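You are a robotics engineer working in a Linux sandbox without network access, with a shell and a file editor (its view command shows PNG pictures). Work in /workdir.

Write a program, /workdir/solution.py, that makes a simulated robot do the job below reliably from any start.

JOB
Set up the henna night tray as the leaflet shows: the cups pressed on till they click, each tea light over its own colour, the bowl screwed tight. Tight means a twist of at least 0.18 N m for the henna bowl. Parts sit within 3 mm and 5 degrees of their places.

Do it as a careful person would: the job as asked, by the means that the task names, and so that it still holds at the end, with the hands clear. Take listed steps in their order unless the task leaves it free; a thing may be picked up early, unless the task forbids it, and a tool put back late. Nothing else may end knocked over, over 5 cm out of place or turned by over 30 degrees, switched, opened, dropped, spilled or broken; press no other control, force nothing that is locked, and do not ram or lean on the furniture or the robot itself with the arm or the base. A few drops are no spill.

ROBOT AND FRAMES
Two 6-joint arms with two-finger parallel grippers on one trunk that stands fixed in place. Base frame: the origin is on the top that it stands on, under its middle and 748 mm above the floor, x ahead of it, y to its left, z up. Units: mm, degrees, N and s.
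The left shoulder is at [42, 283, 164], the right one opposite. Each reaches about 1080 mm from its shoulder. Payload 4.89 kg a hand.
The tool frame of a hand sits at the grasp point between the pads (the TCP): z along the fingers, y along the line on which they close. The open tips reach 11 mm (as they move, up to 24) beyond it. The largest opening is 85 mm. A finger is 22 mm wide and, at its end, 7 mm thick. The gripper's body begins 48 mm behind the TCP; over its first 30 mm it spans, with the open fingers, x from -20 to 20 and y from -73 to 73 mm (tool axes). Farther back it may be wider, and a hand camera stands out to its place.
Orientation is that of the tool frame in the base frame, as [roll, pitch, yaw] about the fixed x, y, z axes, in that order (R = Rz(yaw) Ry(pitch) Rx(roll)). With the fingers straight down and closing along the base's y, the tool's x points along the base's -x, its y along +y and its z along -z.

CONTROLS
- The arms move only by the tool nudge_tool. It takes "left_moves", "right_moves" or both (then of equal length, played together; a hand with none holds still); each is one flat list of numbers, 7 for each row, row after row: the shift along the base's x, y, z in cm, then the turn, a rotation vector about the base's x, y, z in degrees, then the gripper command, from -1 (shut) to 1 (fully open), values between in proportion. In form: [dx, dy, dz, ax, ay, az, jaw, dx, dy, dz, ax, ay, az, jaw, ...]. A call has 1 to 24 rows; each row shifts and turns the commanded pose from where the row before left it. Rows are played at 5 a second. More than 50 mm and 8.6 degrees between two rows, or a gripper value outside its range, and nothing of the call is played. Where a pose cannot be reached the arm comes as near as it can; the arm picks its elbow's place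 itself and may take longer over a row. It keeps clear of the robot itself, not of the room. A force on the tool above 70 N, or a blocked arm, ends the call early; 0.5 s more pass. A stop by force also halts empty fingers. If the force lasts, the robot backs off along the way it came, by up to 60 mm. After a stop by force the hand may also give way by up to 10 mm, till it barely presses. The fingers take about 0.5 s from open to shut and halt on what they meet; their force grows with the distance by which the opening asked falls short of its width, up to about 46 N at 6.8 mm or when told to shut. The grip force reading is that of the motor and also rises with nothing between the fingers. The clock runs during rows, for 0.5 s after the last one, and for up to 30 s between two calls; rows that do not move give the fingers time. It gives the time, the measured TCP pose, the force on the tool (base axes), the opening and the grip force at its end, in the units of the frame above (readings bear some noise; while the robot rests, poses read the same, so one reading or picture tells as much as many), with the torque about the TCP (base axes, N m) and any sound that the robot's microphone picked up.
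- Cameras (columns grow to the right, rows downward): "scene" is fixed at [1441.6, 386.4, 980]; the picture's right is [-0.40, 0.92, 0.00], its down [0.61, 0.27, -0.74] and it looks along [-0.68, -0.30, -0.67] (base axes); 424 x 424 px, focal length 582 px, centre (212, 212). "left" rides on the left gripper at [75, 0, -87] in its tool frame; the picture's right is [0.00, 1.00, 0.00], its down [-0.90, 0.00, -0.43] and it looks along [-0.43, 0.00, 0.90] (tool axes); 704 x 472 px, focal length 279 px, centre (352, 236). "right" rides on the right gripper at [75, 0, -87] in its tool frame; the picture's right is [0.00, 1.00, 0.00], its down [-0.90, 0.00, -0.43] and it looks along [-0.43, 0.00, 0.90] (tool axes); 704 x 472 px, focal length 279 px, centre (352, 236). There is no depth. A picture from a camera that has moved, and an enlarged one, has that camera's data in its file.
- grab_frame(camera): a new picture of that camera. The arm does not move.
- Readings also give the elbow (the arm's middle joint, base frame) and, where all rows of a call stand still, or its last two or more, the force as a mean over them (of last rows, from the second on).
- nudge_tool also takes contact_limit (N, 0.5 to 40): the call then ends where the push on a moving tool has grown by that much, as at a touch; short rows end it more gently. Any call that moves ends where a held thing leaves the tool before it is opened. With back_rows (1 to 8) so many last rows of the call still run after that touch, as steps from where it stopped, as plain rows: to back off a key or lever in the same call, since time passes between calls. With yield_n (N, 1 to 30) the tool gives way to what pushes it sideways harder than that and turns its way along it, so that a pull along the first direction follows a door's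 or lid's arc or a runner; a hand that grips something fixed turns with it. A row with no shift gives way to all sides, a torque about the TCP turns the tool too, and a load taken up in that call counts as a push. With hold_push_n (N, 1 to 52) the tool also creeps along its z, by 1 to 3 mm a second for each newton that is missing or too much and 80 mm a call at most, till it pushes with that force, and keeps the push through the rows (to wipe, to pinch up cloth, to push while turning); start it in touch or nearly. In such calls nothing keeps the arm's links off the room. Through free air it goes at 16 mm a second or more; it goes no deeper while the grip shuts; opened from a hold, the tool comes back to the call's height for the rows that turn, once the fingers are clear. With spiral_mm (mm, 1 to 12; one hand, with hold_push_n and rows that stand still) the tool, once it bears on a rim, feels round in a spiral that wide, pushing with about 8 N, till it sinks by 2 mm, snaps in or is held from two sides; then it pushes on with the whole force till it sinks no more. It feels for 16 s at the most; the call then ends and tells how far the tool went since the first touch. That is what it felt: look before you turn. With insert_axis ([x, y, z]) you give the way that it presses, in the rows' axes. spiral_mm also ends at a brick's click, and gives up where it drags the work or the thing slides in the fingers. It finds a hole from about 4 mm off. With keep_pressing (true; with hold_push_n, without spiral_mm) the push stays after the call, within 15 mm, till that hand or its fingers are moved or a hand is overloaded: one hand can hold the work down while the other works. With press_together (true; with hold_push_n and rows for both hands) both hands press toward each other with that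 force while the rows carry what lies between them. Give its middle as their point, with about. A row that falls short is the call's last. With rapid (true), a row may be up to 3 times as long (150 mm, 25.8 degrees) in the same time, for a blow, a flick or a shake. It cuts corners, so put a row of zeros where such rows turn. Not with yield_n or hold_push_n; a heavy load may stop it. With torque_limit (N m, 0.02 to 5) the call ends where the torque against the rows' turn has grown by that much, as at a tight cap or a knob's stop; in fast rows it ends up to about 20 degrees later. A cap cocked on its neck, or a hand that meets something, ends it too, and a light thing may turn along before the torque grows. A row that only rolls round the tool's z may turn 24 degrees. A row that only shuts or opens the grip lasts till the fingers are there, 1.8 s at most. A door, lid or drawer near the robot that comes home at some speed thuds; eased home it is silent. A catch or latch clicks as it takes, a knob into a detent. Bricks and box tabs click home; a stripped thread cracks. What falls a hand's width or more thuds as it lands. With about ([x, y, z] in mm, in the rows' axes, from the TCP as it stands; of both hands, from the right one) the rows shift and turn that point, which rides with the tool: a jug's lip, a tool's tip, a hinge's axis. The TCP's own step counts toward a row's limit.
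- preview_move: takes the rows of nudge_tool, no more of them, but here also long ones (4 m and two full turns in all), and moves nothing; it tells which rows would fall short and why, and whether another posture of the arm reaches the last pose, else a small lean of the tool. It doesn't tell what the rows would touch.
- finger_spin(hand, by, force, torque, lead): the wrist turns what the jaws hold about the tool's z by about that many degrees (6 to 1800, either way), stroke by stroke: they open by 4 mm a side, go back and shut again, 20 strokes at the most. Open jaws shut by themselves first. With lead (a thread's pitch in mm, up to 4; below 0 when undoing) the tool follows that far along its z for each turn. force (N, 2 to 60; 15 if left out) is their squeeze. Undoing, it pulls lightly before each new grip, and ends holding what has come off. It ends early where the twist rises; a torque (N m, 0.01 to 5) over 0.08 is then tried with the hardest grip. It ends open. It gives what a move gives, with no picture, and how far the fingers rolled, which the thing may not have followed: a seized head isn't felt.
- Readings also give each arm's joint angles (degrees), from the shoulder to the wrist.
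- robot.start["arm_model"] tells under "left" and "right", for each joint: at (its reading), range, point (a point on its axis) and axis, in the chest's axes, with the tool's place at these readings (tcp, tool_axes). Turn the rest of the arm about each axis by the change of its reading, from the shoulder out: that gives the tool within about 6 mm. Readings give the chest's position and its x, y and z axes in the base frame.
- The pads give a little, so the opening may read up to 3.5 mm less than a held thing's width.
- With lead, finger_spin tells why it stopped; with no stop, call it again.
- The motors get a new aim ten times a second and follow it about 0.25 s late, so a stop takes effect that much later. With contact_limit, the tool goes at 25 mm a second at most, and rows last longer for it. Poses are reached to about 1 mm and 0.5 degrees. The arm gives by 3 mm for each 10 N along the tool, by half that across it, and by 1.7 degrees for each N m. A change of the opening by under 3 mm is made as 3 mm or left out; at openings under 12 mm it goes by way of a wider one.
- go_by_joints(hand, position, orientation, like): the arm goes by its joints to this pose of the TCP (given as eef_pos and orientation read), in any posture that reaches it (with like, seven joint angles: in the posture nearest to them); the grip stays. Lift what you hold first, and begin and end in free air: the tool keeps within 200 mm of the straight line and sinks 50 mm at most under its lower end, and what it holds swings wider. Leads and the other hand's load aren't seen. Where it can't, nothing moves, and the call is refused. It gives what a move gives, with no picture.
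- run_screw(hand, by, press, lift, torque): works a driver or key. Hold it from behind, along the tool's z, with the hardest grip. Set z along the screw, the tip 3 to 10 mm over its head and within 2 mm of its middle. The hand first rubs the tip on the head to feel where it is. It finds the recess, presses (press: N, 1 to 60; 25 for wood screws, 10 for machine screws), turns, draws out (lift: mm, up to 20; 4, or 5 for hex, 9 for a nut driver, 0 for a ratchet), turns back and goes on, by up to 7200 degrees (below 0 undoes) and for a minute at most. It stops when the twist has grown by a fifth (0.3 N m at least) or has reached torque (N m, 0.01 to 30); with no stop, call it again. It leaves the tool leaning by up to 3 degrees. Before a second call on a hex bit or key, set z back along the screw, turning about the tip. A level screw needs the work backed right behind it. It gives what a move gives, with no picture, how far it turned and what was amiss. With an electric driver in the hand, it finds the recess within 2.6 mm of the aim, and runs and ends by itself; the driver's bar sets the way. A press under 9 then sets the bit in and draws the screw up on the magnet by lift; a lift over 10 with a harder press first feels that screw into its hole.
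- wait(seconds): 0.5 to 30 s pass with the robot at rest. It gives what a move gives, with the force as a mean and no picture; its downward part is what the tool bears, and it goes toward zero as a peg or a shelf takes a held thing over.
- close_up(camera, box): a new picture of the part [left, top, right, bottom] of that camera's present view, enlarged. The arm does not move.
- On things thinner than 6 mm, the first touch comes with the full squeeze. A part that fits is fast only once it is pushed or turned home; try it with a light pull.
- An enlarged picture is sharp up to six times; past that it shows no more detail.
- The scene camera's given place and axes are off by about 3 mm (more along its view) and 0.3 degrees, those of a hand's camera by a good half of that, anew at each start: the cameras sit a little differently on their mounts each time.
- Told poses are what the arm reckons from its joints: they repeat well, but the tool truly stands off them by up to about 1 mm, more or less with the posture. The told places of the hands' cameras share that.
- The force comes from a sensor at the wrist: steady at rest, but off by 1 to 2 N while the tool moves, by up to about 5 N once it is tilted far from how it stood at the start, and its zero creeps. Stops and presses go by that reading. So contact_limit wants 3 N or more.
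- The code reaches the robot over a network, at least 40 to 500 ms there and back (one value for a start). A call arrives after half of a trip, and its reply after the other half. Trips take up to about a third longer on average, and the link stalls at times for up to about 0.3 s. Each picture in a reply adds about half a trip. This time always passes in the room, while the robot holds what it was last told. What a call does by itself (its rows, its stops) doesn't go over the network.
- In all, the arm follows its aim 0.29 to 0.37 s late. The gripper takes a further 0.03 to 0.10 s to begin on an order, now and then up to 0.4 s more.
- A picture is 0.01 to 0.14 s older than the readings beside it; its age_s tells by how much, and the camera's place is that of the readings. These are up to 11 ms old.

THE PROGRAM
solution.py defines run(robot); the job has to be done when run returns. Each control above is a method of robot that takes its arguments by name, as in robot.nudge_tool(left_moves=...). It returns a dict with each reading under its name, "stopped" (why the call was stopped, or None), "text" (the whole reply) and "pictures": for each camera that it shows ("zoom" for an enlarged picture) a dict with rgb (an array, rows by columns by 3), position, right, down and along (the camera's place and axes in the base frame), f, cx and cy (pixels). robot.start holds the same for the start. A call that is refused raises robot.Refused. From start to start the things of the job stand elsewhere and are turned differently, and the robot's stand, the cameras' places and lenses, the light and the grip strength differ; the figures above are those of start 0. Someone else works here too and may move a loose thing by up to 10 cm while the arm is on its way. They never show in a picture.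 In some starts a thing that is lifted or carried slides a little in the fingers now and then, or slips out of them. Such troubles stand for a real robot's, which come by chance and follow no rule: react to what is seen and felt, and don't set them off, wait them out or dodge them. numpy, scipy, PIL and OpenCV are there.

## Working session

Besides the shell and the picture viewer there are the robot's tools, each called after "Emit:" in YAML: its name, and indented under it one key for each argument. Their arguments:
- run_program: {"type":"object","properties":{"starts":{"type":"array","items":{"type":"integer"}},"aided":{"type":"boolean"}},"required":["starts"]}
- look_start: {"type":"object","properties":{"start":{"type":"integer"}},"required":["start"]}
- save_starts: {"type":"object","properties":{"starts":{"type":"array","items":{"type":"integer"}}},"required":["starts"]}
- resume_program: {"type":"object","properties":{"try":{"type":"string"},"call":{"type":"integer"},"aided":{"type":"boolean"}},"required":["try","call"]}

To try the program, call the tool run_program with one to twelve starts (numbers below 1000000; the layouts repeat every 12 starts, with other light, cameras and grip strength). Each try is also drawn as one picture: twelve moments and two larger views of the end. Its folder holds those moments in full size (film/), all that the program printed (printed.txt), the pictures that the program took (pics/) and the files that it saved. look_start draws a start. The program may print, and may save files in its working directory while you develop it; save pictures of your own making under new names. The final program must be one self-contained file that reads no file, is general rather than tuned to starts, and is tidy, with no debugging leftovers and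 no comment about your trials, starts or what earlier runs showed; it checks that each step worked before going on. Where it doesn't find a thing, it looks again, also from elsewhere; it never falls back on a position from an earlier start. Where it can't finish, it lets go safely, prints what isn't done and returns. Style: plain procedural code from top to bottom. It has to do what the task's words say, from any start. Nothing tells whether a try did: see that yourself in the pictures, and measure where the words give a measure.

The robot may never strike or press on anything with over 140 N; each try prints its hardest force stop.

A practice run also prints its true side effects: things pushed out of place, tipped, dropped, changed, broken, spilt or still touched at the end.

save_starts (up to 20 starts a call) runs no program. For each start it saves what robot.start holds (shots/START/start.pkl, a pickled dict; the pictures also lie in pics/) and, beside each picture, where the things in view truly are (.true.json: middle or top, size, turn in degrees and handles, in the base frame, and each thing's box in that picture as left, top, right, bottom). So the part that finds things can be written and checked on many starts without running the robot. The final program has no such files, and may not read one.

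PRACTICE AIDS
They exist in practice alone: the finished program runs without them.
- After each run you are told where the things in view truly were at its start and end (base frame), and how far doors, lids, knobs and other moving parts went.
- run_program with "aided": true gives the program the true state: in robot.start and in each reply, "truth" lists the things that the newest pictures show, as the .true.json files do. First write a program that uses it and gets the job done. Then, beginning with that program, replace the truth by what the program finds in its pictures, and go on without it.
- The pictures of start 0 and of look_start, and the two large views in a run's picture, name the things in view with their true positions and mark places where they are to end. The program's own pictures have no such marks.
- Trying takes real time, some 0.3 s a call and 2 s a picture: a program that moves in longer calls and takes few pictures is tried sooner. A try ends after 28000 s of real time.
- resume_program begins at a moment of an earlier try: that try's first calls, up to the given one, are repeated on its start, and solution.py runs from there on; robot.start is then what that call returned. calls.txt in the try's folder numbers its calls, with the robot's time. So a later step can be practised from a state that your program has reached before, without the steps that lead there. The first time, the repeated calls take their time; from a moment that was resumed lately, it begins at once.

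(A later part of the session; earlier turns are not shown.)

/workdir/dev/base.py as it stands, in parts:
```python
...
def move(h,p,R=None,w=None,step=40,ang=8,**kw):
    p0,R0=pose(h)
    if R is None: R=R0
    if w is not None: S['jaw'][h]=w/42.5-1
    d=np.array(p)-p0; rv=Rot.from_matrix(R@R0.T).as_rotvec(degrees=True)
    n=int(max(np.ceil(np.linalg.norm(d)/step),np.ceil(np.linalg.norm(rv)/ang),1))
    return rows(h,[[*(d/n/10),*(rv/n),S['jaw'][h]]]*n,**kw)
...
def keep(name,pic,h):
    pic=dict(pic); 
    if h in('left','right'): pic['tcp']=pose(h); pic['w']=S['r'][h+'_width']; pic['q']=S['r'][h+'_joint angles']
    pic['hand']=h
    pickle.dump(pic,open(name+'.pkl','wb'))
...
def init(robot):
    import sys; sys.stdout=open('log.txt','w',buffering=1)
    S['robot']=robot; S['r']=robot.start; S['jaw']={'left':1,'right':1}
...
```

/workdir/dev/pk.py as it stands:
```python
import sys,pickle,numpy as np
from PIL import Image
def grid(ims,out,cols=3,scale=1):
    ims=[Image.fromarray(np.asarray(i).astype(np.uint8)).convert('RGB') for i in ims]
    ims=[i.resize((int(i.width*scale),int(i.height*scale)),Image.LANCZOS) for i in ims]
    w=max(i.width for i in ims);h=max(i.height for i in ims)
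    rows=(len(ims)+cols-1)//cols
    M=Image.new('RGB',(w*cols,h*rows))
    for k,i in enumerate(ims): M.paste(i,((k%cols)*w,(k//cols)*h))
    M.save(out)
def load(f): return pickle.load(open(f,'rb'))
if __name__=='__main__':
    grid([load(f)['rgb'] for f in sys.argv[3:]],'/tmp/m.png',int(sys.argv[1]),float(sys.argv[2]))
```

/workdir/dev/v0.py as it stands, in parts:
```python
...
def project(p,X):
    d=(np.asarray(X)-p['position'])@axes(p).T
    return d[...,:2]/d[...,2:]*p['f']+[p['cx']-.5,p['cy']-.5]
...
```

```bash
mkdir -p /workdir/src; cd /workdir; cat > src/10_head.py <<'E'
"""Sets up the henna night tray in the leaflet's order: cups, tea lights, pillar, cone
carrier, bowl, lid, cones.

Things are found by laying their known outlines on the edges in the pictures. The painted
pattern of the tray calibrates the cameras. Lengths are in mm and angles in degrees; a pose
is a 4 x 4 matrix, and a part's origin is the middle of its foot, with z along its axis.
"""
import itertools

import cv2
import numpy as np
from scipy import ndimage
from scipy.spatial.transform import Rotation

E
cat > src/20_shapes.py <<'E'
# ---------------------------------------------------------------- the things

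FLOOR = 5.4             # the tray's painted floor over the table
MAT = 8.0               # the mats' tops over the table
PEG_RING, SOCKET_RING = 98.0, 52.0
ROD_TOP = 88.6          # over the tray's floor
CUP_FLOOR = 14.5
LEAFLET_SIZE, LEAFLET_SLOPE = (420.0, 297.0), 60.0

# Half sections (radius, height), from the axis at the foot round to the axis at the top.
SECTIONS = {
    "cup": [(3.9, 7), (3.9, 0), (16, 0), (16, 2), (10, 5), (12, 8), (23.5, 13), (23.5, 22),
            (24.5, 24), (21, 24), (19.8, 22.5), (19.8, CUP_FLOOR)],
    "light": [(18, 0), (19, 1), (19, 15.5)],
    "pillar": [(7, 8), (7, 0), (17, 0), (17, 3), (11, 7), (9.5, 14), (9.5, 18), (13, 21),
               (13, 41), (9.5, 44), (9.5, 48), (11, 55), (17, 59), (17, 62), (7, 62), (7, 54)],
    "carrier": [(14, 0), (14, 18)],
    "bowl": [(16, 0), (16, 2), (9, 6), (9, 11), (22, 15), (27, 22), (27, 38), (28.5, 40),
             (25.3, 40), (24, 38), (24, 30)],
    "lid": [(23.5, 0), (23.5, 5), (28.5, 5), (28.5, 7), (20, 14), (6, 22), (7, 31), (1.5, 38)],
    "cone": [(1.7, 0), (8.4, 70), (11, 98), (11.5, 104), (9.5, 113), (5.5, 120)],
    "tray": [(6, 0), (6, ROD_TOP)],
}
# The corners of each section that show as circles.
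CREASES = {"cup": (1, 2, 6, 8, 9), "light": (0, 2), "pillar": (1, 2, 13, 14), "carrier": (1,),
           "bowl": (0, 5, 7, 8, 10), "lid": (2, 3, 5, 6), "cone": (0, 1, 2, 5), "tray": ()}

E
cat > src/30_geom.py <<'E'

# ---------------------------------------------------------------- geometry

UP = np.array([0.0, 0.0, 1.0])


def unit(vectors):
    return vectors / np.maximum(np.linalg.norm(vectors, axis=-1, keepdims=True), 1e-9)


def shift(x=0.0, y=0.0, z=0.0):
    pose = np.eye(4)
    pose[:3, 3] = x, y, z
    return pose


def turn(x=0.0, y=0.0, z=0.0):
    """The pose that turns by this rotation vector."""
    pose = np.eye(4)
    pose[:3, :3] = cv2.Rodrigues(np.radians([x, y, z]))[0]
    return pose


def placed(position, pose):
    """The pose's orientation at another position."""
    pose = pose.copy()
    pose[:3, 3] = position
    return pose


def apply(pose, points):
    return np.asarray(points, float) @ pose[:3, :3].T + pose[:3, 3]


def nudged(pose, step, pivot):
    """The pose shifted by step[:3] and turned about the pivot by step[3:]."""
    return shift(*(pivot + step[:3])) @ turn(*step[3:]) @ shift(*-pivot) @ pose


def difference(start, goal):
    """The shift and the rotation vector that lead from one pose to another."""
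    spin = Rotation.from_matrix(goal[:3, :3] @ start[:3, :3].T).as_rotvec(degrees=True)
    return np.r_[goal[:3, 3] - start[:3, 3], spin]


def bearing(vector):
    return np.degrees(np.arctan2(vector[1], vector[0]))


def heading(angle):
    return turn(z=angle)[:3, 0]


def tilt_of(pose):
    return np.degrees(np.arccos(np.clip(pose[2, 2], -1, 1)))


def wrapped(angle, period=360):
    return (angle + period / 2) % period - period / 2


def apart(a, b):
    """The distance of two points as seen from above."""
    return np.hypot(a[0] - b[0], a[1] - b[1])

E
cat > src/40_outline.py <<'E'

# ---------------------------------------------------------------- outlines
# An outline is an array with a row [point, direction] for each piece of edge.

def circle_edge(radius, height, middle=(0, 0), spacing=2.0):
    angles = np.linspace(0, 2 * np.pi, int(2 * np.pi * radius / spacing) + 1, endpoint=False)
    cos, sin, zero = np.cos(angles), np.sin(angles), 0 * angles
    return np.c_[middle[0] + radius * cos, middle[1] + radius * sin, height + zero, -sin, cos, zero]


def line_edge(start, end, spacing=2.0):
    start, end = np.array(start, float), np.array(end, float)
    count = max(1, round(np.linalg.norm(end - start) / spacing))
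    shares = (np.arange(count)[:, None] + 0.5) / count
    return np.c_[start + shares * (end - start), np.tile(unit(end - start), (count, 1))]


def posed(pose, edges):
    return np.c_[apply(pose, edges[:, :3]), edges[:, 3:] @ pose[:3, :3].T]


def all_round(edges, count):
    return np.vstack([posed(turn(z=360 * k / count), np.vstack(edges)) for k in range(count)])


def peg_place(number):
    """Pegs 0 and 2 stand in the pink flowers, 1 and 3 in the green ones."""
    return shift(*PEG_RING * heading(45 + 90 * number))


def painted_edges():
    """The dots and the petals' tips on the tray's floor."""
    def flower(petals, tip, shoulder, half_width, spacing):
        return all_round([line_edge((shoulder, side * half_width, 0), (tip, 0, 0), spacing)[:-1]
                          for side in (-1, 1)], petals)

    dots = [circle_edge(3, 0, 121.6 * heading(7.5 * k), 3) for k in range(-3, 4)]
    big = flower(16, 76.8, 59, 9.5, 4)
    edges = [all_round(dots, 4), big[np.abs(wrapped(bearing(big.T), 90)) < 30]]
    for k in range(4):
        edges.append(posed(peg_place(k), flower(10, 38.4, 29, 7.4, 3)))
        edges.append(posed(shift(*98.6 * heading(90 * k)), flower(6, 15.9, 11.5, 4.9, 2)))
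    edges = np.vstack(edges)
    return edges[np.hypot(edges[:, 0], edges[:, 1]) < 126]


def carrier_edges():
    ring = circle_edge(14.5, 4.5, (SOCKET_RING, 0), 3)
    return all_round([ring[ring[:, 0] > SOCKET_RING - 13], circle_edge(9.5, 3, (SOCKET_RING, 0), 3),
                      line_edge((15, 5, 4), (37, 5, 4), 3), line_edge((15, -5, 4), (37, -5, 4), 3),
                      line_edge((4.4, -3.5, 18), (4.4, 3.5, 18), 1)], 4)


def build_model(kind):
    """The edges that a thing always has, its flanks, and a map of its solid section."""
    section = np.array(SECTIONS[kind], float)
    edges = [circle_edge(*section[k]) for k in CREASES[kind]]
    flanks = np.vstack([line_edge((a[0], 0, a[1]), (b[0], 0, b[1]))
                        for a, b in zip(section, section[1:])])
    if kind == "tray":
        edges, flanks = [painted_edges()], flanks[:0]
    if kind == "carrier":
        edges.append(carrier_edges())
    solid = np.zeros((1300, 320), np.uint8)
    corners = np.vstack([(-5, section[0, 1]), section, (-5, section[-1, 1])]) * 10 + (0, 20)
    cv2.fillPoly(solid, [corners.round().astype(np.int32)], 1)
    return {"edges": np.vstack(edges), "flanks": flanks[flanks[:, 5] > 0.1],
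            "solid": cv2.erode(solid, np.ones((5, 5), np.uint8)) > 0,
            "radius": section[:, 0].max(), "height": section[:, 1].max()}


MODELS = {kind: build_model(kind) for kind in SECTIONS}


def hidden_by(kind, pose, points, eye):
    """Which of the points the thing at this pose hides from the eye."""
    back = np.linalg.inv(pose)
    points, eye = apply(back, points), apply(back, eye)
    steps = 0.8 + 120 * np.linspace(0, 1, 40)[:, None] ** 2
    rays = points[:, None] + steps * unit(eye - points)[:, None]
    solid = MODELS[kind]["solid"]
    rows = np.clip(rays[..., 2] * 10 + 20.5, 0, solid.shape[0] - 1).astype(int)
    columns = np.minimum(np.hypot(rays[..., 0], rays[..., 1]) * 10 + 0.5, solid.shape[1] - 1)
    return solid[rows, columns.astype(int)].any(axis=1)


def outline(kind, pose, eye):
    """The edges that a thing at this pose shows to the eye."""
    model = MODELS[kind]
    x, y, z = apply(np.linalg.inv(pose), eye)
    radius, _, height, outward, _, upward = model["flanks"].T
    grazing = (radius + outward / upward * (z - height)) / max(np.hypot(x, y), 1e-6)
    edges = [model["edges"]]
    for side in (-1, 1):
        angle = np.arctan2(y, x) + side * np.arccos(np.clip(grazing, -1, 1))
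        cos, sin = np.cos(angle), np.sin(angle)
        edges.append(np.c_[radius * cos, radius * sin, height,
                           outward * cos, outward * sin, upward][np.abs(grazing) < 1])
    edges = posed(pose, np.vstack(edges))
    return edges[~hidden_by(kind, pose, edges[:, :3], eye)]

E
cat > src/50_vision.py <<'E'

# ---------------------------------------------------------------- pictures

def slopes(rgb, blur):
    """The colour slopes' products (xx, xy, yy) at each pixel, in units of the grain."""
    image = cv2.GaussianBlur(np.sqrt(rgb.astype(np.float32) + 8), (0, 0), blur)
    dx, dy = cv2.Scharr(image, -1, 1, 0) / 32, cv2.Scharr(image, -1, 0, 1) / 32
    products = np.dstack([(dx * dx).sum(2), (dx * dy).sum(2), (dy * dy).sum(2)])
    power = (products[..., 0] + products[..., 2])[rgb.any(axis=2)]
    grain = np.percentile(power, 20) if power.size else 0
    return products / np.float32(np.clip(grain, 0.015 ** 2, 0.04 ** 2))


def edge_strength(products, cos, sin):
    """How strongly the colour changes in this direction, and not across it."""
    xx, xy, yy = np.moveaxis(products, -1, 0)
    along = cos * cos * xx + 2 * cos * sin * xy + sin * sin * yy
    return np.sqrt(np.maximum(along - 5 * (xx + yy - along), 0))


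def make_view(picture, mount, tool=None, width=None):
    told = shift(*picture["position"])
    axes = np.column_stack([picture["right"], picture["down"], picture["along"]])
    told[:3, :3] = Rotation.from_matrix(axes).as_matrix()
    rgb = np.asarray(picture["rgb"])
    return {"rgb": rgb, "slopes": slopes(rgb, 1.0), "told": told, "eye": told @ mount,
            "f": picture["f"], "middle": np.array([picture["cx"], picture["cy"]]) - 0.5,
            "tool": tool, "width": width, "screens": []}


def project(view, points):
    local = (np.asarray(points) - view["eye"][:3, 3]) @ view["eye"][:3, :3]
    return local[..., :2] / np.maximum(local[..., 2:], 1) * view["f"] + view["middle"]


def sample(image, pixels, how=cv2.INTER_LINEAR):
    return cv2.remap(image, np.clip(pixels, -99, 9999).astype(np.float32), None, how)


def tip_reach(width):
    """How far the finger tips reach beyond the TCP at this opening."""
    return np.sqrt(57 ** 2 - (width / 2 - 6) ** 2) - 33


def in_sight(view, points):
    """Which points are in the picture, and behind neither the fingers nor a known thing."""
    pixels = project(view, points)
    seen = ((pixels > 3) & (pixels < np.array(view["rgb"].shape[1::-1]) - 4)).all(axis=1)
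    for kind, pose in view["screens"]:
        seen &= ~hidden_by(kind, pose, points, view["eye"][:3, 3])
    if view["tool"] is not None:
        back = np.linalg.inv(view["tool"])
        eye = apply(back, view["eye"][:3, 3])
        rays = apply(back, points) - eye + 1e-9
        inner, tip = view["width"] / 2 - 0.5, tip_reach(view["width"]) + 0.5
        boxes = [((-12, inner, -50), (12, inner + 9, tip)), ((-20, 0, -75), (20, 60, -48)),
                 ((-10, inner, -50), (10, inner + 19, tip - 6)),
                 ((-20, inner, -75), (20, inner + 33, tip - 42))]
        for box, side in itertools.product(boxes, (-1, 1)):
            shares = (np.array(box) * (1, side, 1) - eye)[:, None] / rays
            enter, leave = shares.min(axis=0).max(axis=1), shares.max(axis=0).min(axis=1)
            seen &= (enter > np.minimum(leave, 1)) | (leave < 0)
    return seen


def match_edges(view, kind, pose, reach):
    """For each piece of the outline, the nearest clear edge of the picture within reach.

    Gives the points, the directions of search, the distances to the edges (nan where there
    is none), the size of a pixel there, and the share of the outline that is in sight.
    """
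    eye = view["eye"][:3, 3]
    edges = outline(kind, pose, eye)
    seen = in_sight(view, edges[:, :3])
    if seen.sum() < 8:
        return np.zeros((0, 3)), np.zeros((0, 3)), np.zeros(0), 1.0, 0.0
    points, ways = edges[seen, :3], edges[seen, 3:]
    normals = unit(np.cross(points - eye, ways))
    pixel = np.median((points - eye) @ view["eye"][:3, 2]) / view["f"]
    reach = max(reach, 2 * pixel)
    offsets = np.linspace(-reach, reach, 2 * min(int(reach / pixel), 40) + 5)
    way = unit(project(view, points + 0.1 * ways) - project(view, points))
    pixels = project(view, points[:, None] + offsets[:, None] * normals[:, None])
    strength = edge_strength(sample(view["slopes"], pixels, cv2.INTER_CUBIC), -way[:, 1:], way[:, :1])
    before, at, after = strength[:, :-2], strength[:, 1:-1], strength[:, 2:]
    merit = ((at > before) & (at >= after) & (at > 4)) * at / (at + 12)
    merit = merit * np.exp(-(offsets[1:-1] / reach) ** 2)
    best = np.arange(len(points)), merit.argmax(axis=1)
    between = (after - before)[best] / (4 * at - 2 * before - 2 * after + 1e-9)[best]
    gaps = offsets[best[1] + 1] + between * (offsets[1] - offsets[0])
    return points, normals, np.where(merit[best] > 0, gaps, np.nan), pixel, seen.mean()


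def weighted_rows(match, pivot, reach):
    """The equations that tie a small move about the pivot to the matched edges."""
    points, normals, gaps, pixel, _ = match
    weights = np.nan_to_num(1 / (1 + (gaps / max(0.4 * reach, 0.8 * pixel)) ** 2)) / (0.3 + pixel)
    rows = np.c_[normals, np.radians(np.cross(points - pivot, normals))]
    return rows * weights[:, None], np.nan_to_num(gaps) * weights


def fit(kind, pose, views, slack, reaches=(3, 2, 1.4, 1, 0.7, 0.5, 0.5)):
    """Moves the pose till its outline lies on the pictures' edges.

    slack tells how far it may be off, along and about the base's axes. Gives the pose and
    its support: the share of the outline that the pictures bear out.
    """
    total, hold = np.zeros(6), np.diag(1 / np.array(slack, float))
    for reach in reaches:
        pivot = apply(pose, (0, 0, 0 if kind == "tray" else 0.8 * MODELS[kind]["height"]))
        rows, gaps = zip(*[weighted_rows(match_edges(view, kind, pose, reach), pivot, reach)
                           for view in views])
        step = np.linalg.lstsq(np.vstack([*rows, hold]), np.concatenate([*gaps, -hold @ total]),
                               rcond=None)[0]
        pose, total = nudged(pose, step, pivot), total + step
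    return pose, support(kind, pose, views)


def support(kind, pose, views):
    borne, sight = 0.0, 0.0
    for view in views:
        _, _, gaps, pixel, share = match_edges(view, kind, pose, 0.8)
        if share:
            borne += share * np.mean(np.abs(gaps) < 0.3 + 0.6 * pixel)
            sight += share
    return borne / max(sight, 0.2 if kind == "tray" else 0.6)

E
cat > dev/vz.py <<'E'
import sys,glob,pickle,types
import numpy as np, cv2
from pk import grid,load
np.set_printoptions(suppress=True,linewidth=200,precision=2)
exec(compile(''.join(open(f).read() for f in sorted(glob.glob('/workdir/src/*.py'))),'all','exec'),globals())
def draw(view,kind,pose,im=None,reach=.8):
    im=np.ascontiguousarray(view['rgb']).copy() if im is None else im
    P,N,g,px,_=match_edges(view,kind,pose,reach)
    for q,gg in zip(project(view,P),g):
        cv2.circle(im,tuple((q*16).round().astype(int).tolist()),20,(0,255,255) if abs(gg)<.3+.6*px else (255,255,255),-1,cv2.LINE_AA,4)
    return im
def pp(pose): return '%s tilt %.1f az %.0f yaw %.1f'%(pose[:3,3].round(2),tilt_of(pose),bearing(pose[:3,2]),bearing(pose[:3,0]))
def resid(kind,pose,views):
    out={}
    for v in views:
        P,N,g,px,_=match_edges(v,kind,pose,1.0); L=apply(np.linalg.inv(pose),P); n=N@pose[:3,:3]
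        for l,nn,gg in zip(L,n,g):
            r=np.hypot(*l[:2])
            if np.isfinite(gg): out.setdefault((round(r,1),round(l[2],1)),[]).append((nn[:2]@l[:2]/r,nn[2],gg))
    for k,v in out.items():
        v=np.array(v)
        if len(v)>12:
            w=np.ones(len(v))
            for i in range(8):
                s=np.linalg.lstsq(np.r_[v[:,:2]*w[:,None],np.eye(2)*.3],np.r_[v[:,2]*w,0,0],rcond=None)[0]; e=v[:,:2]@s-v[:,2]; w=1/(1+(e/.15)**2)**.5
            print('   ',tuple(map(float,k)),len(v),'dr,dz',s,'res %.2f'%np.median(abs(e)))
E
cat > /tmp/a.py <<'E'
from vz import *
M={'right':shift(-.27,-.59,-2.3)@turn(-.09,.12,-.17),'left':shift(.73,.17,1.2)@turn(-.04,.16,-.11)}
def V(f):
    p=load(f); T=shift(*p['tcp'][0]); T[:3,:3]=p['tcp'][1]; return make_view(p,M[p['hand']],T,p['w'])
a='runs/004_start15/';b='runs/005_start15/'
ims=[]
for kind,fs,c,yaw in [('cup',[a+'cup',b+'cup_in'],(376,-335),0),('light',[a+'light',b+'light_in'],(535,-251),0),('lid',[a+'lid'],(583,-172),0),('pillar',[a+'pillar',b+'pillar_in'],(479,399),0),('carrier',[a+'carrier',b+'carrier_in'],(545,281),118),('bowl',[a+'bowl'],(604,389),0),('cone',[b+'henna cone_in'],(394,247),0)]:
    for f in fs:
        v=V(f+'.pkl'); p0=shift(*c,1.2)@turn(z=yaw)
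        p,s=fit(kind,p0,[v],[5,5,5,5,5,5]); print(kind,'free',pp(p),round(s,2))
        p,s=fit(kind,p0,[v],[5,5,.001,.001,.001,5]); print(kind,pp(p),round(s,2)); resid(kind,p,[v]); ims.append(draw(v,kind,p))
v=V(b+'cal_left1.pkl'); p,s=fit('tray',shift(484,24,-2)@turn(z=90),[v],[5,5,5,.01,.01,5]); print(pp(p),s); ims.append(draw(v,'tray',p))
grid(ims,'/tmp/m.png',3,.9)
E
./py /tmp/a.py
```

```text
cup free [ 375.77 -334.91    0.9 ] tilt 0.0 az 24 yaw 0.0 0.97
cup [ 375.62 -334.91    1.2 ] tilt 0.0 az 1 yaw 0.0 0.98
    (23.5, 13.0) 29 dr,dz [-0.08 -0.13] res 0.03
    (24.5, 24.0) 77 dr,dz [-0.02 -0.03] res 0.02
    (21.0, 24.0) 66 dr,dz [-0.09 -0.05] res 0.02
cup free [ 375.71 -336.03    1.3 ] tilt 0.1 az 67 yaw -0.0 0.96
cup [ 375.8  -335.98    1.2 ] tilt 0.0 az 131 yaw -0.0 0.97
    (23.5, 13.0) 32 dr,dz [ 0.02 -0.03] res 0.02
    (24.5, 24.0) 65 dr,dz [0.04 0.03] res 0.02
    (21.0, 24.0) 66 dr,dz [-0.03  0.02] res 0.02
light free [ 534.91 -251.52    1.7 ] tilt 0.2 az 152 yaw 0.0 0.95
light [ 535.16 -251.5     1.2 ] tilt 0.0 az 178 yaw 0.0 0.96
    (19.0, 15.5) 60 dr,dz [0.09 0.03] res 0.01
light free [ 538.49 -250.99   -3.  ] tilt 2.3 az 170 yaw 0.0 1.0
light [ 535.25 -251.11    1.2 ] tilt 0.0 az -162 yaw -0.0 0.74
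    (19.0, 15.5) 44 dr,dz [-0.15  0.02] res 0.20
lid free [ 582.55 -172.19    1.85] tilt 0.0 az 91 yaw 0.0 0.82
lid [ 582.88 -172.16    1.2 ] tilt 0.0 az 180 yaw 0.0 0.83
    (28.5, 5.0) 39 dr,dz [0.06 1.52] res 0.08
    (28.5, 7.0) 90 dr,dz [0.15 0.02] res 0.02
    (7.0, 31.0) 18 dr,dz [0.33 0.68] res 0.11
pillar free [478.77 399.17   1.52] tilt 0.3 az -72 yaw 0.0 0.86
pillar [478.84 399.04   1.2 ] tilt 0.0 az -74 yaw 0.0 0.76
    (17.0, 0.0) 26 dr,dz [-0.07  0.53] res 0.09
    (17.0, 62.0) 54 dr,dz [ 0.05 -0.1 ] res 0.04
    (7.0, 62.0) 22 dr,dz [0.42 0.13] res 0.05
pillar free [478.82 398.85   1.8 ] tilt 0.4 az 75 yaw 0.0 0.89
pillar [479.36 399.09   1.2 ] tilt 0.0 az 69 yaw 0.0 0.9
    (17.0, 0.0) 25 dr,dz [ 0.07 -0.44] res 0.17
    (17.0, 62.0) 44 dr,dz [ 0.1 -0. ] res 0.06
    (7.0, 62.0) 22 dr,dz [0.24 0.33] res 0.07
carrier free [544.76 281.47   1.38] tilt 0.3 az -54 yaw 118.0 0.92
carrier [544.77 281.52   1.2 ] tilt 0.0 az -56 yaw 117.9 0.92
    (14.0, 18.0) 42 dr,dz [-0.27 -0.44] res 0.13
carrier free [544.72 280.63   0.56] tilt 1.5 az -7 yaw 118.0 0.72
carrier [544.87 280.64   1.2 ] tilt 0.0 az -1 yaw 118.1 0.68
    (14.0, 18.0) 35 dr,dz [-0.34 -0.31] res 0.07
bowl free [603.65 389.17   1.52] tilt 0.2 az -66 yaw 0.0 0.82
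bowl [603.69 389.25   1.2 ] tilt 0.0 az -91 yaw -0.0 0.83
    (27.0, 22.0) 27 dr,dz [0.05 0.19] res 0.04
    (28.5, 40.0) 90 dr,dz [0.05 0.08] res 0.02
    (25.3, 40.0) 79 dr,dz [0.16 0.06] res 0.02
    (24.0, 30.0) 23 dr,dz [-0.06 -0.72] res 0.07
cone free [393.25 247.34   4.1 ] tilt 0.8 az -73 yaw 0.0 0.49
cone [393.52 247.61   1.2 ] tilt 0.0 az -29 yaw 0.0 0.4
    (8.4, 70.0) 13 dr,dz [-0.33  0.53] res 0.19
    (11.0, 98.0) 15 dr,dz [0.11 0.06] res 0.14
[483.82  23.99  -1.19] tilt 0.0 az 11 yaw 89.8 0.8649122807017544
```

View /tmp/m.png

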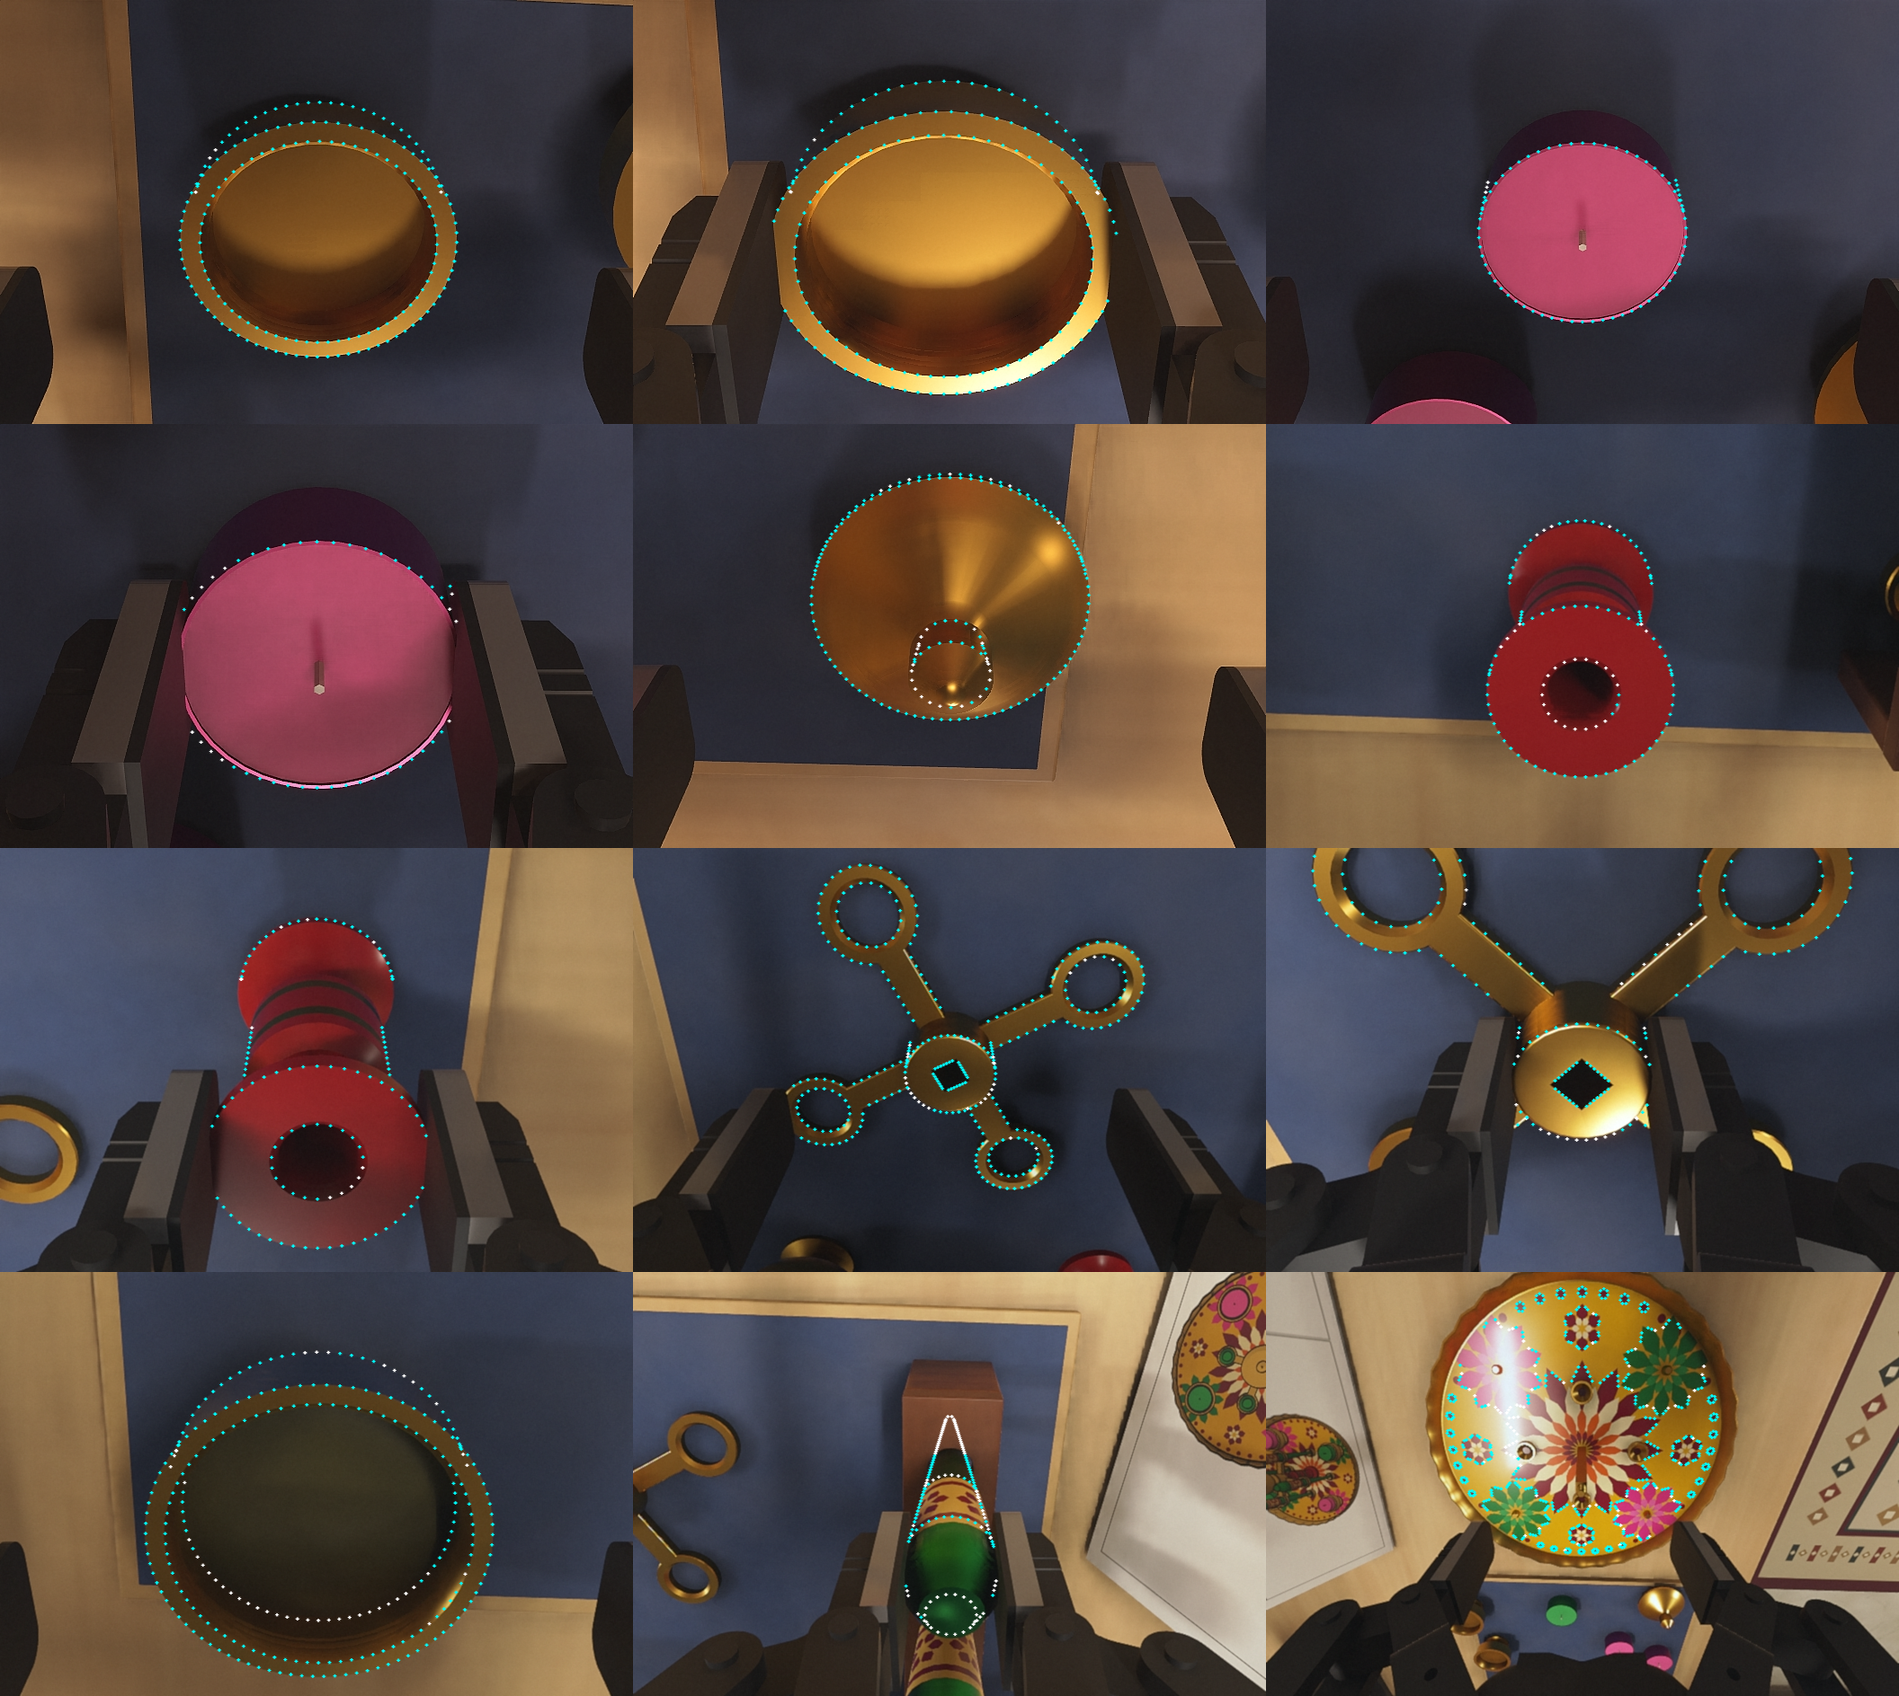

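```bash
cd /workdir; ls . src dev runs; cat > src/60_arm.py <<'E'

# ---------------------------------------------------------------- the arms
# The left arm is the mirror image of the right one, so all is reckoned for the right.

HANDS = ("left", "right")
OTHER = {"left": "right", "right": "left"}
MIRROR = {"left": np.diag([1.0, -1, 1, 1]), "right": np.eye(4)}
SHOULDER = np.array([60.0, -420.0, 164.1])
UPPER_ARM, FOREARM, WRIST_ASIDE, WRIST_AHEAD, HAND_LENGTH = 425.0, 392.0, 134.0, 100.0, 242.0
JOINT_LIMITS = np.array([(-165, 165), (-90, 107), (12, 162), (-60, 268), (15, 165), (-170, 170)])
HAND_CAMERA = shift(75, 0, -87.3) @ turn(y=-25.46) @ turn(z=90)


def joints_for(hand, pose):
    """The six joint angles that give this pose with the elbow up, or None."""
    pose = MIRROR[hand] @ pose @ MIRROR[hand]
    axis = pose[:3, 2]
    wrist = pose[:3, 3] - HAND_LENGTH * axis - SHOULDER
    if np.hypot(*wrist[:2]) < WRIST_ASIDE + 10:
        return None
    pan = bearing(wrist) - np.degrees(np.arcsin(WRIST_ASIDE / np.hypot(*wrist[:2])))
    ahead, aside = turn(z=pan)[:3, :2].T
    link = unit(np.cross(axis, aside))
    out, high = (wrist - WRIST_AHEAD * link) @ ahead, wrist[2] - WRIST_AHEAD * link[2]
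    bend = (out ** 2 + high ** 2 - UPPER_ARM ** 2 - FOREARM ** 2) / (2 * UPPER_ARM * FOREARM)
    if abs(bend) > 1:
        return None
    elbow = np.arccos(bend)
    lift = np.arctan2(out, high) - np.arctan2(FOREARM * np.sin(elbow), UPPER_ARM + FOREARM * bend)
    pitch = lift + elbow + np.arctan2(link[2], link @ ahead)
    roll = np.arctan2(link @ pose[:3, 1], -link @ pose[:3, 0])
    joints = np.r_[pan, np.degrees([lift, elbow, pitch, np.arccos(axis @ aside), roll])]
    return joints if ((joints > JOINT_LIMITS[:, 0]) & (joints < JOINT_LIMITS[:, 1])).all() else None


def link_frames(hand, joints):
    """The frames at the shoulder, the elbow, the wrist and the TCP."""
    pan, lift, bend, pitch, lean, roll = joints
    shoulder = shift(*SHOULDER) @ turn(z=pan) @ turn(y=lift)
    elbow = shoulder @ shift(z=UPPER_ARM) @ turn(y=bend)
    wrist = elbow @ shift(z=FOREARM) @ turn(y=-pitch)
    tool = (wrist @ shift(WRIST_AHEAD, WRIST_ASIDE) @ turn(x=90 - lean) @ turn(y=180)
            @ shift(z=HAND_LENGTH) @ turn(z=roll))
    return [MIRROR[hand] @ frame for frame in (shoulder, elbow, wrist, tool @ MIRROR[hand])]


def balls(start, end, radius):
    """A rod, as rows [centre, radius] of overlapping balls."""
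    count = int(np.linalg.norm(np.subtract(end, start)) / radius * 1.5) + 2
    return np.c_[np.linspace(start, end, count), np.full(count, radius)]


def posed_balls(pose, rods):
    return np.c_[apply(pose, rods[:, :3]), rods[:, 3]]


LINK_BALLS = [
    np.vstack([balls((0, 0, 0), (0, 150, 0), 64), balls((0, 138, 0), (0, 138, 400), 50)]),
    np.vstack([balls((0, 20, 0), (0, 150, 0), 60), balls((0, 7, 0), (0, 7, 392), 40)]),
    np.vstack([balls((0, -15, 0), (0, 134, 0), 42), balls((-15, 134, 0), (100, 134, 0), 42)]),
]
E
cat > /tmp/a.py <<'E'
from vz import *
for f in glob.glob('runs/005_start15/cal_*[1568].pkl')+glob.glob('runs/005_start15/*l_side1.pkl'):
    p=load(f); T=shift(*p['tcp'][0]); T[:3,:3]=p['tcp'][1]; q=np.delete(p['q'],2)
    print(p['hand'],q,joints_for(p['hand'],T),difference(T,link_frames(p['hand'],q)[3]))
for s in glob.glob('shots/*/start.pkl'):
    d=load(s); print(d['chest position'],d['arm_model']['left']['point'][0],end='; ')
E
./py /tmp/a.py
cat src/10_head.py src/20_shapes.py src/30_geom.py src/60_arm.py dev/base.py > solution.py; cat >> solution.py <<'E'
def run(robot):
    init(robot); t0=time.time(); rng=np.random.default_rng(0); out=[]
    move('left',[400,600,400])
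    h='right'
    def probe(T,w):
        p,R=pose(h); T0=shift(*p); T0[:3,:3]=R
        qa,qb=joints_for(h,T0),joints_for(h,T)
        o=unit((T[:3,3]-SHOULDER)*[1,1,0])*170+[0,0,40] if apart(T[:3,3],SHOULDER)<300 else unit(T[:3,3]*[1,1,0])*100
        M=shift(*o)@T
        qm=joints_for(h,M)
        if qm is None: return
        H=link_frames(h,(qa+qm)/2)[3]
        rs=[]
        for A,B in ((T0,H),(H,M),(M,T)):
            d=difference(A,B); rs+=[*(d[:3]/10),*d[3:],w/42.5-1]
        try: txt=robot.preview_move(right_moves=[float(v) for v in rs])['text']
        except robot.Refused as e: txt='refused '+str(e)
        out.append((T,w,qb,txt))
    move(h,[450,-300,200],w=55)
    while len(out)<500 and time.time()-t0<450:
        if len(out)%3: P=SHOULDER*[1,1,0]+rng.uniform(100,260)*heading(rng.uniform(0,90))+[0,0,rng.uniform(25,90)]; tl=rng.choice([0,15,25,35,45,55])
        else: P=rng.uniform(50,160)*heading(rng.uniform(-100,10))+[0,0,rng.choice([30,100,200,300])]; tl=0
        T=shift(*P)@turn(*tl*heading(rng.uniform(0,360)))@turn(z=rng.uniform(0,360))@turn(x=180)
        if joints_for(h,T) is not None: probe(T,55)
    pickle.dump(out,open('probe.pk','wb'))
    print(len(out),time.time()-t0)
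    for i,b in enumerate([[170,0,330,160],[50,0,190,140]]): keep(f'z{i}',robot.close_up(camera='scene',box=b)['pictures']['zoom'],'scene')
E
```

```text
.:
dev
mont.py
pics
py
runs
shots
solution.py
src
start0
tr.py

dev:
base.py
pk.py
v0.py
vz.py

runs:
002_start11
004_start15
005_start15

src:
10_head.py
20_shapes.py
30_geom.py
40_outline.py
50_vision.py
left [ 29.5  16.5 102.4 118.9  90.  175.4] None [ 0.8   0.1   0.45 -0.06 -0.08  0.1 ]
left [ 29.7  16.8 101.9 118.5  89.9 -60.4] [ 29.67  16.86 101.85 118.4   89.94 -60.43] [-0.2  -0.41  0.37 -0.09 -0.08  0.  ]
right [ 33.6  20.8  96.3 117.   89.8 123.5] [ 33.59  20.84  96.32 117.04  89.81 123.49] [-0.12  0.05  0.45  0.01 -0.01 -0.  ]
right [  33.8   20.8   96.4  117.1   90.1 -116. ] [  33.75   20.79   96.41  117.11   90.04 -115.95] [-0.23  0.2  -0.06 -0.05 -0.02  0.1 ]
left [ 41.2  30.4  79.2  92.5 108.6  44.1] [ 41.18  30.38  79.26  92.61 108.58  44.1 ] [-0.18 -0.09  0.15  0.06  0.04 -0.03]
right [ 19.5  10.7 114.7 134.1  66.6  21.2] [ 19.5   10.66 114.73 134.15  66.6   21.22] [ 0.02  0.02 -0.28 -0.02  0.05  0.02]
right [26.3 37.7 66.  80.7 79.2 24.3] [26.27 37.65 66.03 80.77 79.2  24.33] [-0.39  0.21 -0.36 -0.02  0.08  0.06]
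left [22.7 33.6 72.7 83.  80.4 20.7] [22.71 33.55 72.64 83.   80.42 20.79] [-0.25  0.17 -0.84 -0.02  0.1  -0.06]
right [ -4.6   6.7 118.3 116.9  28.2  80.9] [ -4.61   6.77 118.28 116.91  28.21  80.94] [-0.23  0.08  0.45  0.01 -0.08  0.02]
[-0.1, 0.1, 164.0] [60.0, 420.0, 0.0]; [-0.2, 0.0, 164.1] [60.0, 420.0, 0.0]; [-0.1, -0.0, 164.0] [60.0, 420.0, 0.0]; [0.1, 0.1, 164.0] [60.0, 420.0, 0.0]; [-0.1, 0.0, 164.1] [60.0, 420.0, 0.0]; [0.1, -0.1, 164.1] [60.0, 420.0, 0.0]; [0.1, -0.0, 163.9] [60.0, 420.0, 0.0]; [0.1, 0.0, 164.1] [60.0, 420.0, 0.0]; [-0.1, 0.1, 164.1] [60.0, 420.0, 0.0]; [-0.1, 0.1, 164.1] [60.0, 420.0, 0.0]; [0.1, -0.1, 164.1] [60.0, 420.0, 0.0]; [0.0, 0.0, 164.0] [60.0, 420.0, 0.0]; [0.1, -0.1, 163.8] [60.0, 420.0, 0.0]; [0.1, 0.1, 164.0] [60.0, 420.0, 0.0]; 
```

Emit:
run_program:
  starts: [8]
  aided: true

```text
start 8: the program ran to its end; ended at 156 s after 504 calls; force stops 0; side effects: none; picture: runs/006_start8/film.png
truly, at the start (base frame, mm): henna tray middle [351.0, 1.0, 40.0], turned 44.0 degrees; turned pillar middle [643.0, 247.0, 32.0], turned 40.0 degrees; cone carrier middle [552.0, 121.0, 10.0], turned -142.0 degrees; domed lid middle [242.0, -195.0, 20.0], turned -52.0 degrees; bridal henna cone middle [472.0, 209.0, 61.0], turned 40.0 degrees; tea light middle [130.0, -207.0, 9.0], turned 166.0 degrees; bridal henna cone middle [511.0, 241.0, 61.0], turned 40.0 degrees; tea light middle [167.0, -388.0, 9.0], turned -20.0 degrees; bridal henna cone middle [549.0, 273.0, 61.0], turned 40.0 degrees; tea light middle [186.0, -264.0, 9.0], turned -113.0 degrees; bridal henna cone middle [588.0, 305.0, 61.0], turned 40.0 degrees; tea light middle [202.0, -144.0, 9.0], turned 43.0 degrees; henna bowl middle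 [734.0, 180.0, 21.0], turned -162.0 degrees; candle cup middle [6.0, -188.0, 13.0], turned -13.0 degrees; candle cup middle [91.0, -141.0, 13.0], turned -47.0 degrees; candle cup middle [148.0, -87.0, 13.0], turned -47.0 degrees
truly, at the end (base frame, mm): henna tray middle [351.0, 1.0, 40.0], turned 44.0 degrees; turned pillar middle [643.0, 247.0, 32.0], turned 40.0 degrees; cone carrier middle [552.0, 121.0, 10.0], turned -142.0 degrees; domed lid middle [242.0, -195.0, 20.0], turned -52.0 degrees; bridal henna cone middle [472.0, 209.0, 61.0], turned 40.0 degrees; tea light middle [130.0, -207.0, 9.0], turned 166.0 degrees; bridal henna cone middle [511.0, 241.0, 61.0], turned 40.0 degrees; tea light middle [167.0, -388.0, 9.0], turned -20.0 degrees; bridal henna cone middle [549.0, 273.0, 61.0], turned 40.0 degrees; tea light middle [186.0, -264.0, 9.0], turned -113.0 degrees; bridal henna cone middle [588.0, 305.0, 61.0], turned 40.0 degrees; tea light middle [202.0, -144.0, 9.0], turned 43.0 degrees; henna bowl middle [734.0, 180.0, 21.0], turned -162.0 degrees; candle cup middle [6.0, -188.0, 13.0], turned -13.0 degrees; candle cup middle [91.0, -141.0, 13.0], turned -47.0 degrees; candle cup middle [148.0, -87.0, 13.0], turned -47.0 degrees
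```

```bash
cd /workdir; cat > /tmp/a.py <<'E'
from vz import *
import re,collections
D=load('runs/006_start8/probe.pk')
for k,v in collections.Counter(re.sub(r'\d+\.\d+|\d\d+','#',d[3]) for d in D).most_common(7): print(v,k[:260])
def hand_balls(w):
    return np.vstack([balls((0,0,-85),(0,0,-242),40),balls((0,-w/2-12,-50),(0,w/2+12,-50),21),balls((0,w/2+10,-30),(0,w/2+5,10),12),balls((0,-w/2-10,-30),(0,-w/2-5,10),12)]),balls((80,0,-98),(50,0,-115),30)
def gap(a,b): return (np.linalg.norm(a[:,None,:3]-b[None,:,:3],axis=2)-a[:,None,3]-b[None,:,3]).min()
rows=[]
for T,w,q,txt in D:
    if 'row 1' in txt or 'row 2' in txt: continue
    F=link_frames('right',q); L=[posed_balls(f,b) for f,b in zip(F,LINK_BALLS)]; H,C=[posed_balls(T,b) for b in hand_balls(w)]
    base=balls((60,-420,0),(60,-420,170),64); mast=balls((0,0,0),(0,0,900),20)
    A=np.vstack([H,C])
    g=[gap(H,base),gap(H,L[0]),gap(C,np.vstack([base,L[0]])),gap(A,L[1]),gap(L[2],np.vstack([base,L[0]])),gap(H,mast),gap(C,mast),gap(np.vstack(L),mast)]
    m=re.search(r'short by ([\d.]+)',txt)
    rows.append((np.argmin(g),min(g),float(m.group(1)) if m else 0,T[2,3]))
rows=np.array(rows)
for k,n in enumerate('H-base H-upper C-own A-fore wrist-own H-mast C-mast L-mast'.split()):
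    r=rows[rows[:,0]==k]; ok=r[r[:,2]==0]; bad=r[r[:,2]>0]
    print(n,len(ok),len(bad),'ok lowest',[(int(a),int(z)) for a,z in ok[np.argsort(ok[:,1])][:7,[1,3]]],'bad highest',[(int(a),int(z)) for a,z in bad[np.argsort(-bad[:,1])][:7,[1,3]]])
grid([load(f'runs/006_start8/z{i}.pkl')['rgb'] for i in (0,1)],'/tmp/m.png',2,1.5)
E
./py /tmp/a.py
```

```text
321 every row is in reach
53 right hand would fall short: row 3 (row 3: the arm would meet the robot's body; short by # mm and # degrees; no clear posture reaches the last pose from here)
43 right hand would fall short: row 3 (row 3: the arm would meet the robot's body; short by # mm and # degrees; no clear posture reaches the last pose from here; it does with the tool turned by [-#, #, #] degrees about the base axes)
22 right hand would fall short: row 3 (row 3: the arm would meet the robot's body; short by # mm and # degrees; no clear posture reaches the last pose from here; it does with the tool turned by [-#, -#, #] degrees about the base axes)
17 right hand would fall short: row 2, 3 (row 2: the arm would meet the robot's body; short by # mm and # degrees; another posture of the arm reaches the last pose)
9 right hand would fall short: row 3 (row 3: the arm would meet the robot's body; short by # mm and # degrees; no clear posture reaches the last pose from here; it does with the tool turned by [#, #, #] degrees about the base axes)
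8 right hand would fall short: row 3 (row 3: the arm would meet the robot's body; short by # mm and # degrees; no clear posture reaches the last pose from here; it does with the tool turned by [#, -#, #] degrees about the base axes)
H-base 17 10 ok lowest [(36, 62), (38, 87), (39, 49), (39, 42), (40, 64), (41, 49), (42, 61)] bad highest [(26, 36), (26, 26), (24, 38), (23, 73), (23, 75), (18, 86), (16, 25)]
H-upper 39 58 ok lowest [(31, 28), (32, 49), (38, 82), (38, 40), (39, 59), (40, 51), (40, 84)] bad highest [(32, 33), (31, 73), (22, 36), (21, 32), (20, 49), (14, 41), (12, 53)]
C-own 32 32 ok lowest [(4, 79), (4, 48), (12, 37), (13, 47), (13, 80), (14, 77), (19, 89)] bad highest [(22, 80), (15, 84), (6, 89), (1, 53), (0, 49), (0, 79), (0, 77)]
A-fore 78 0 ok lowest [(-7, 41), (23, 51), (25, 68), (29, 79), (30, 78), (49, 57), (53, 36)] bad highest []
wrist-own 30 21 ok lowest [(31, 47), (34, 29), (34, 86), (34, 46), (34, 34), (38, 30), (38, 55)] bad highest [(35, 56), (34, 39), (33, 31), (33, 26), (31, 50), (31, 37), (29, 40)]
H-mast 56 11 ok lowest [(-25, 300), (-23, 200), (-19, 300), (-12, 200), (-11, 200), (-10, 300), (-9, 200)] bad highest [(49, 100), (4, 30), (2, 30), (2, 200), (-4, 30), (-7, 30), (-9, 30)]
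C-mast 34 11 ok lowest [(-41, 200), (-35, 300), (-29, 200), (-17, 300), (-12, 100), (-8, 200), (-3, 30)] bad highest [(24, 100), (-5, 30), (-13, 30), (-15, 200), (-16, 30), (-26, 100), (-29, 30)]
L-mast 35 10 ok lowest [(-9, 100), (-3, 200), (-2, 300), (-1, 300), (2, 100), (6, 37), (7, 300)] bad highest [(77, 100), (4, 82), (-1, 100), (-2, 48), (-6, 30), (-8, 30), (-8, 30)]
```

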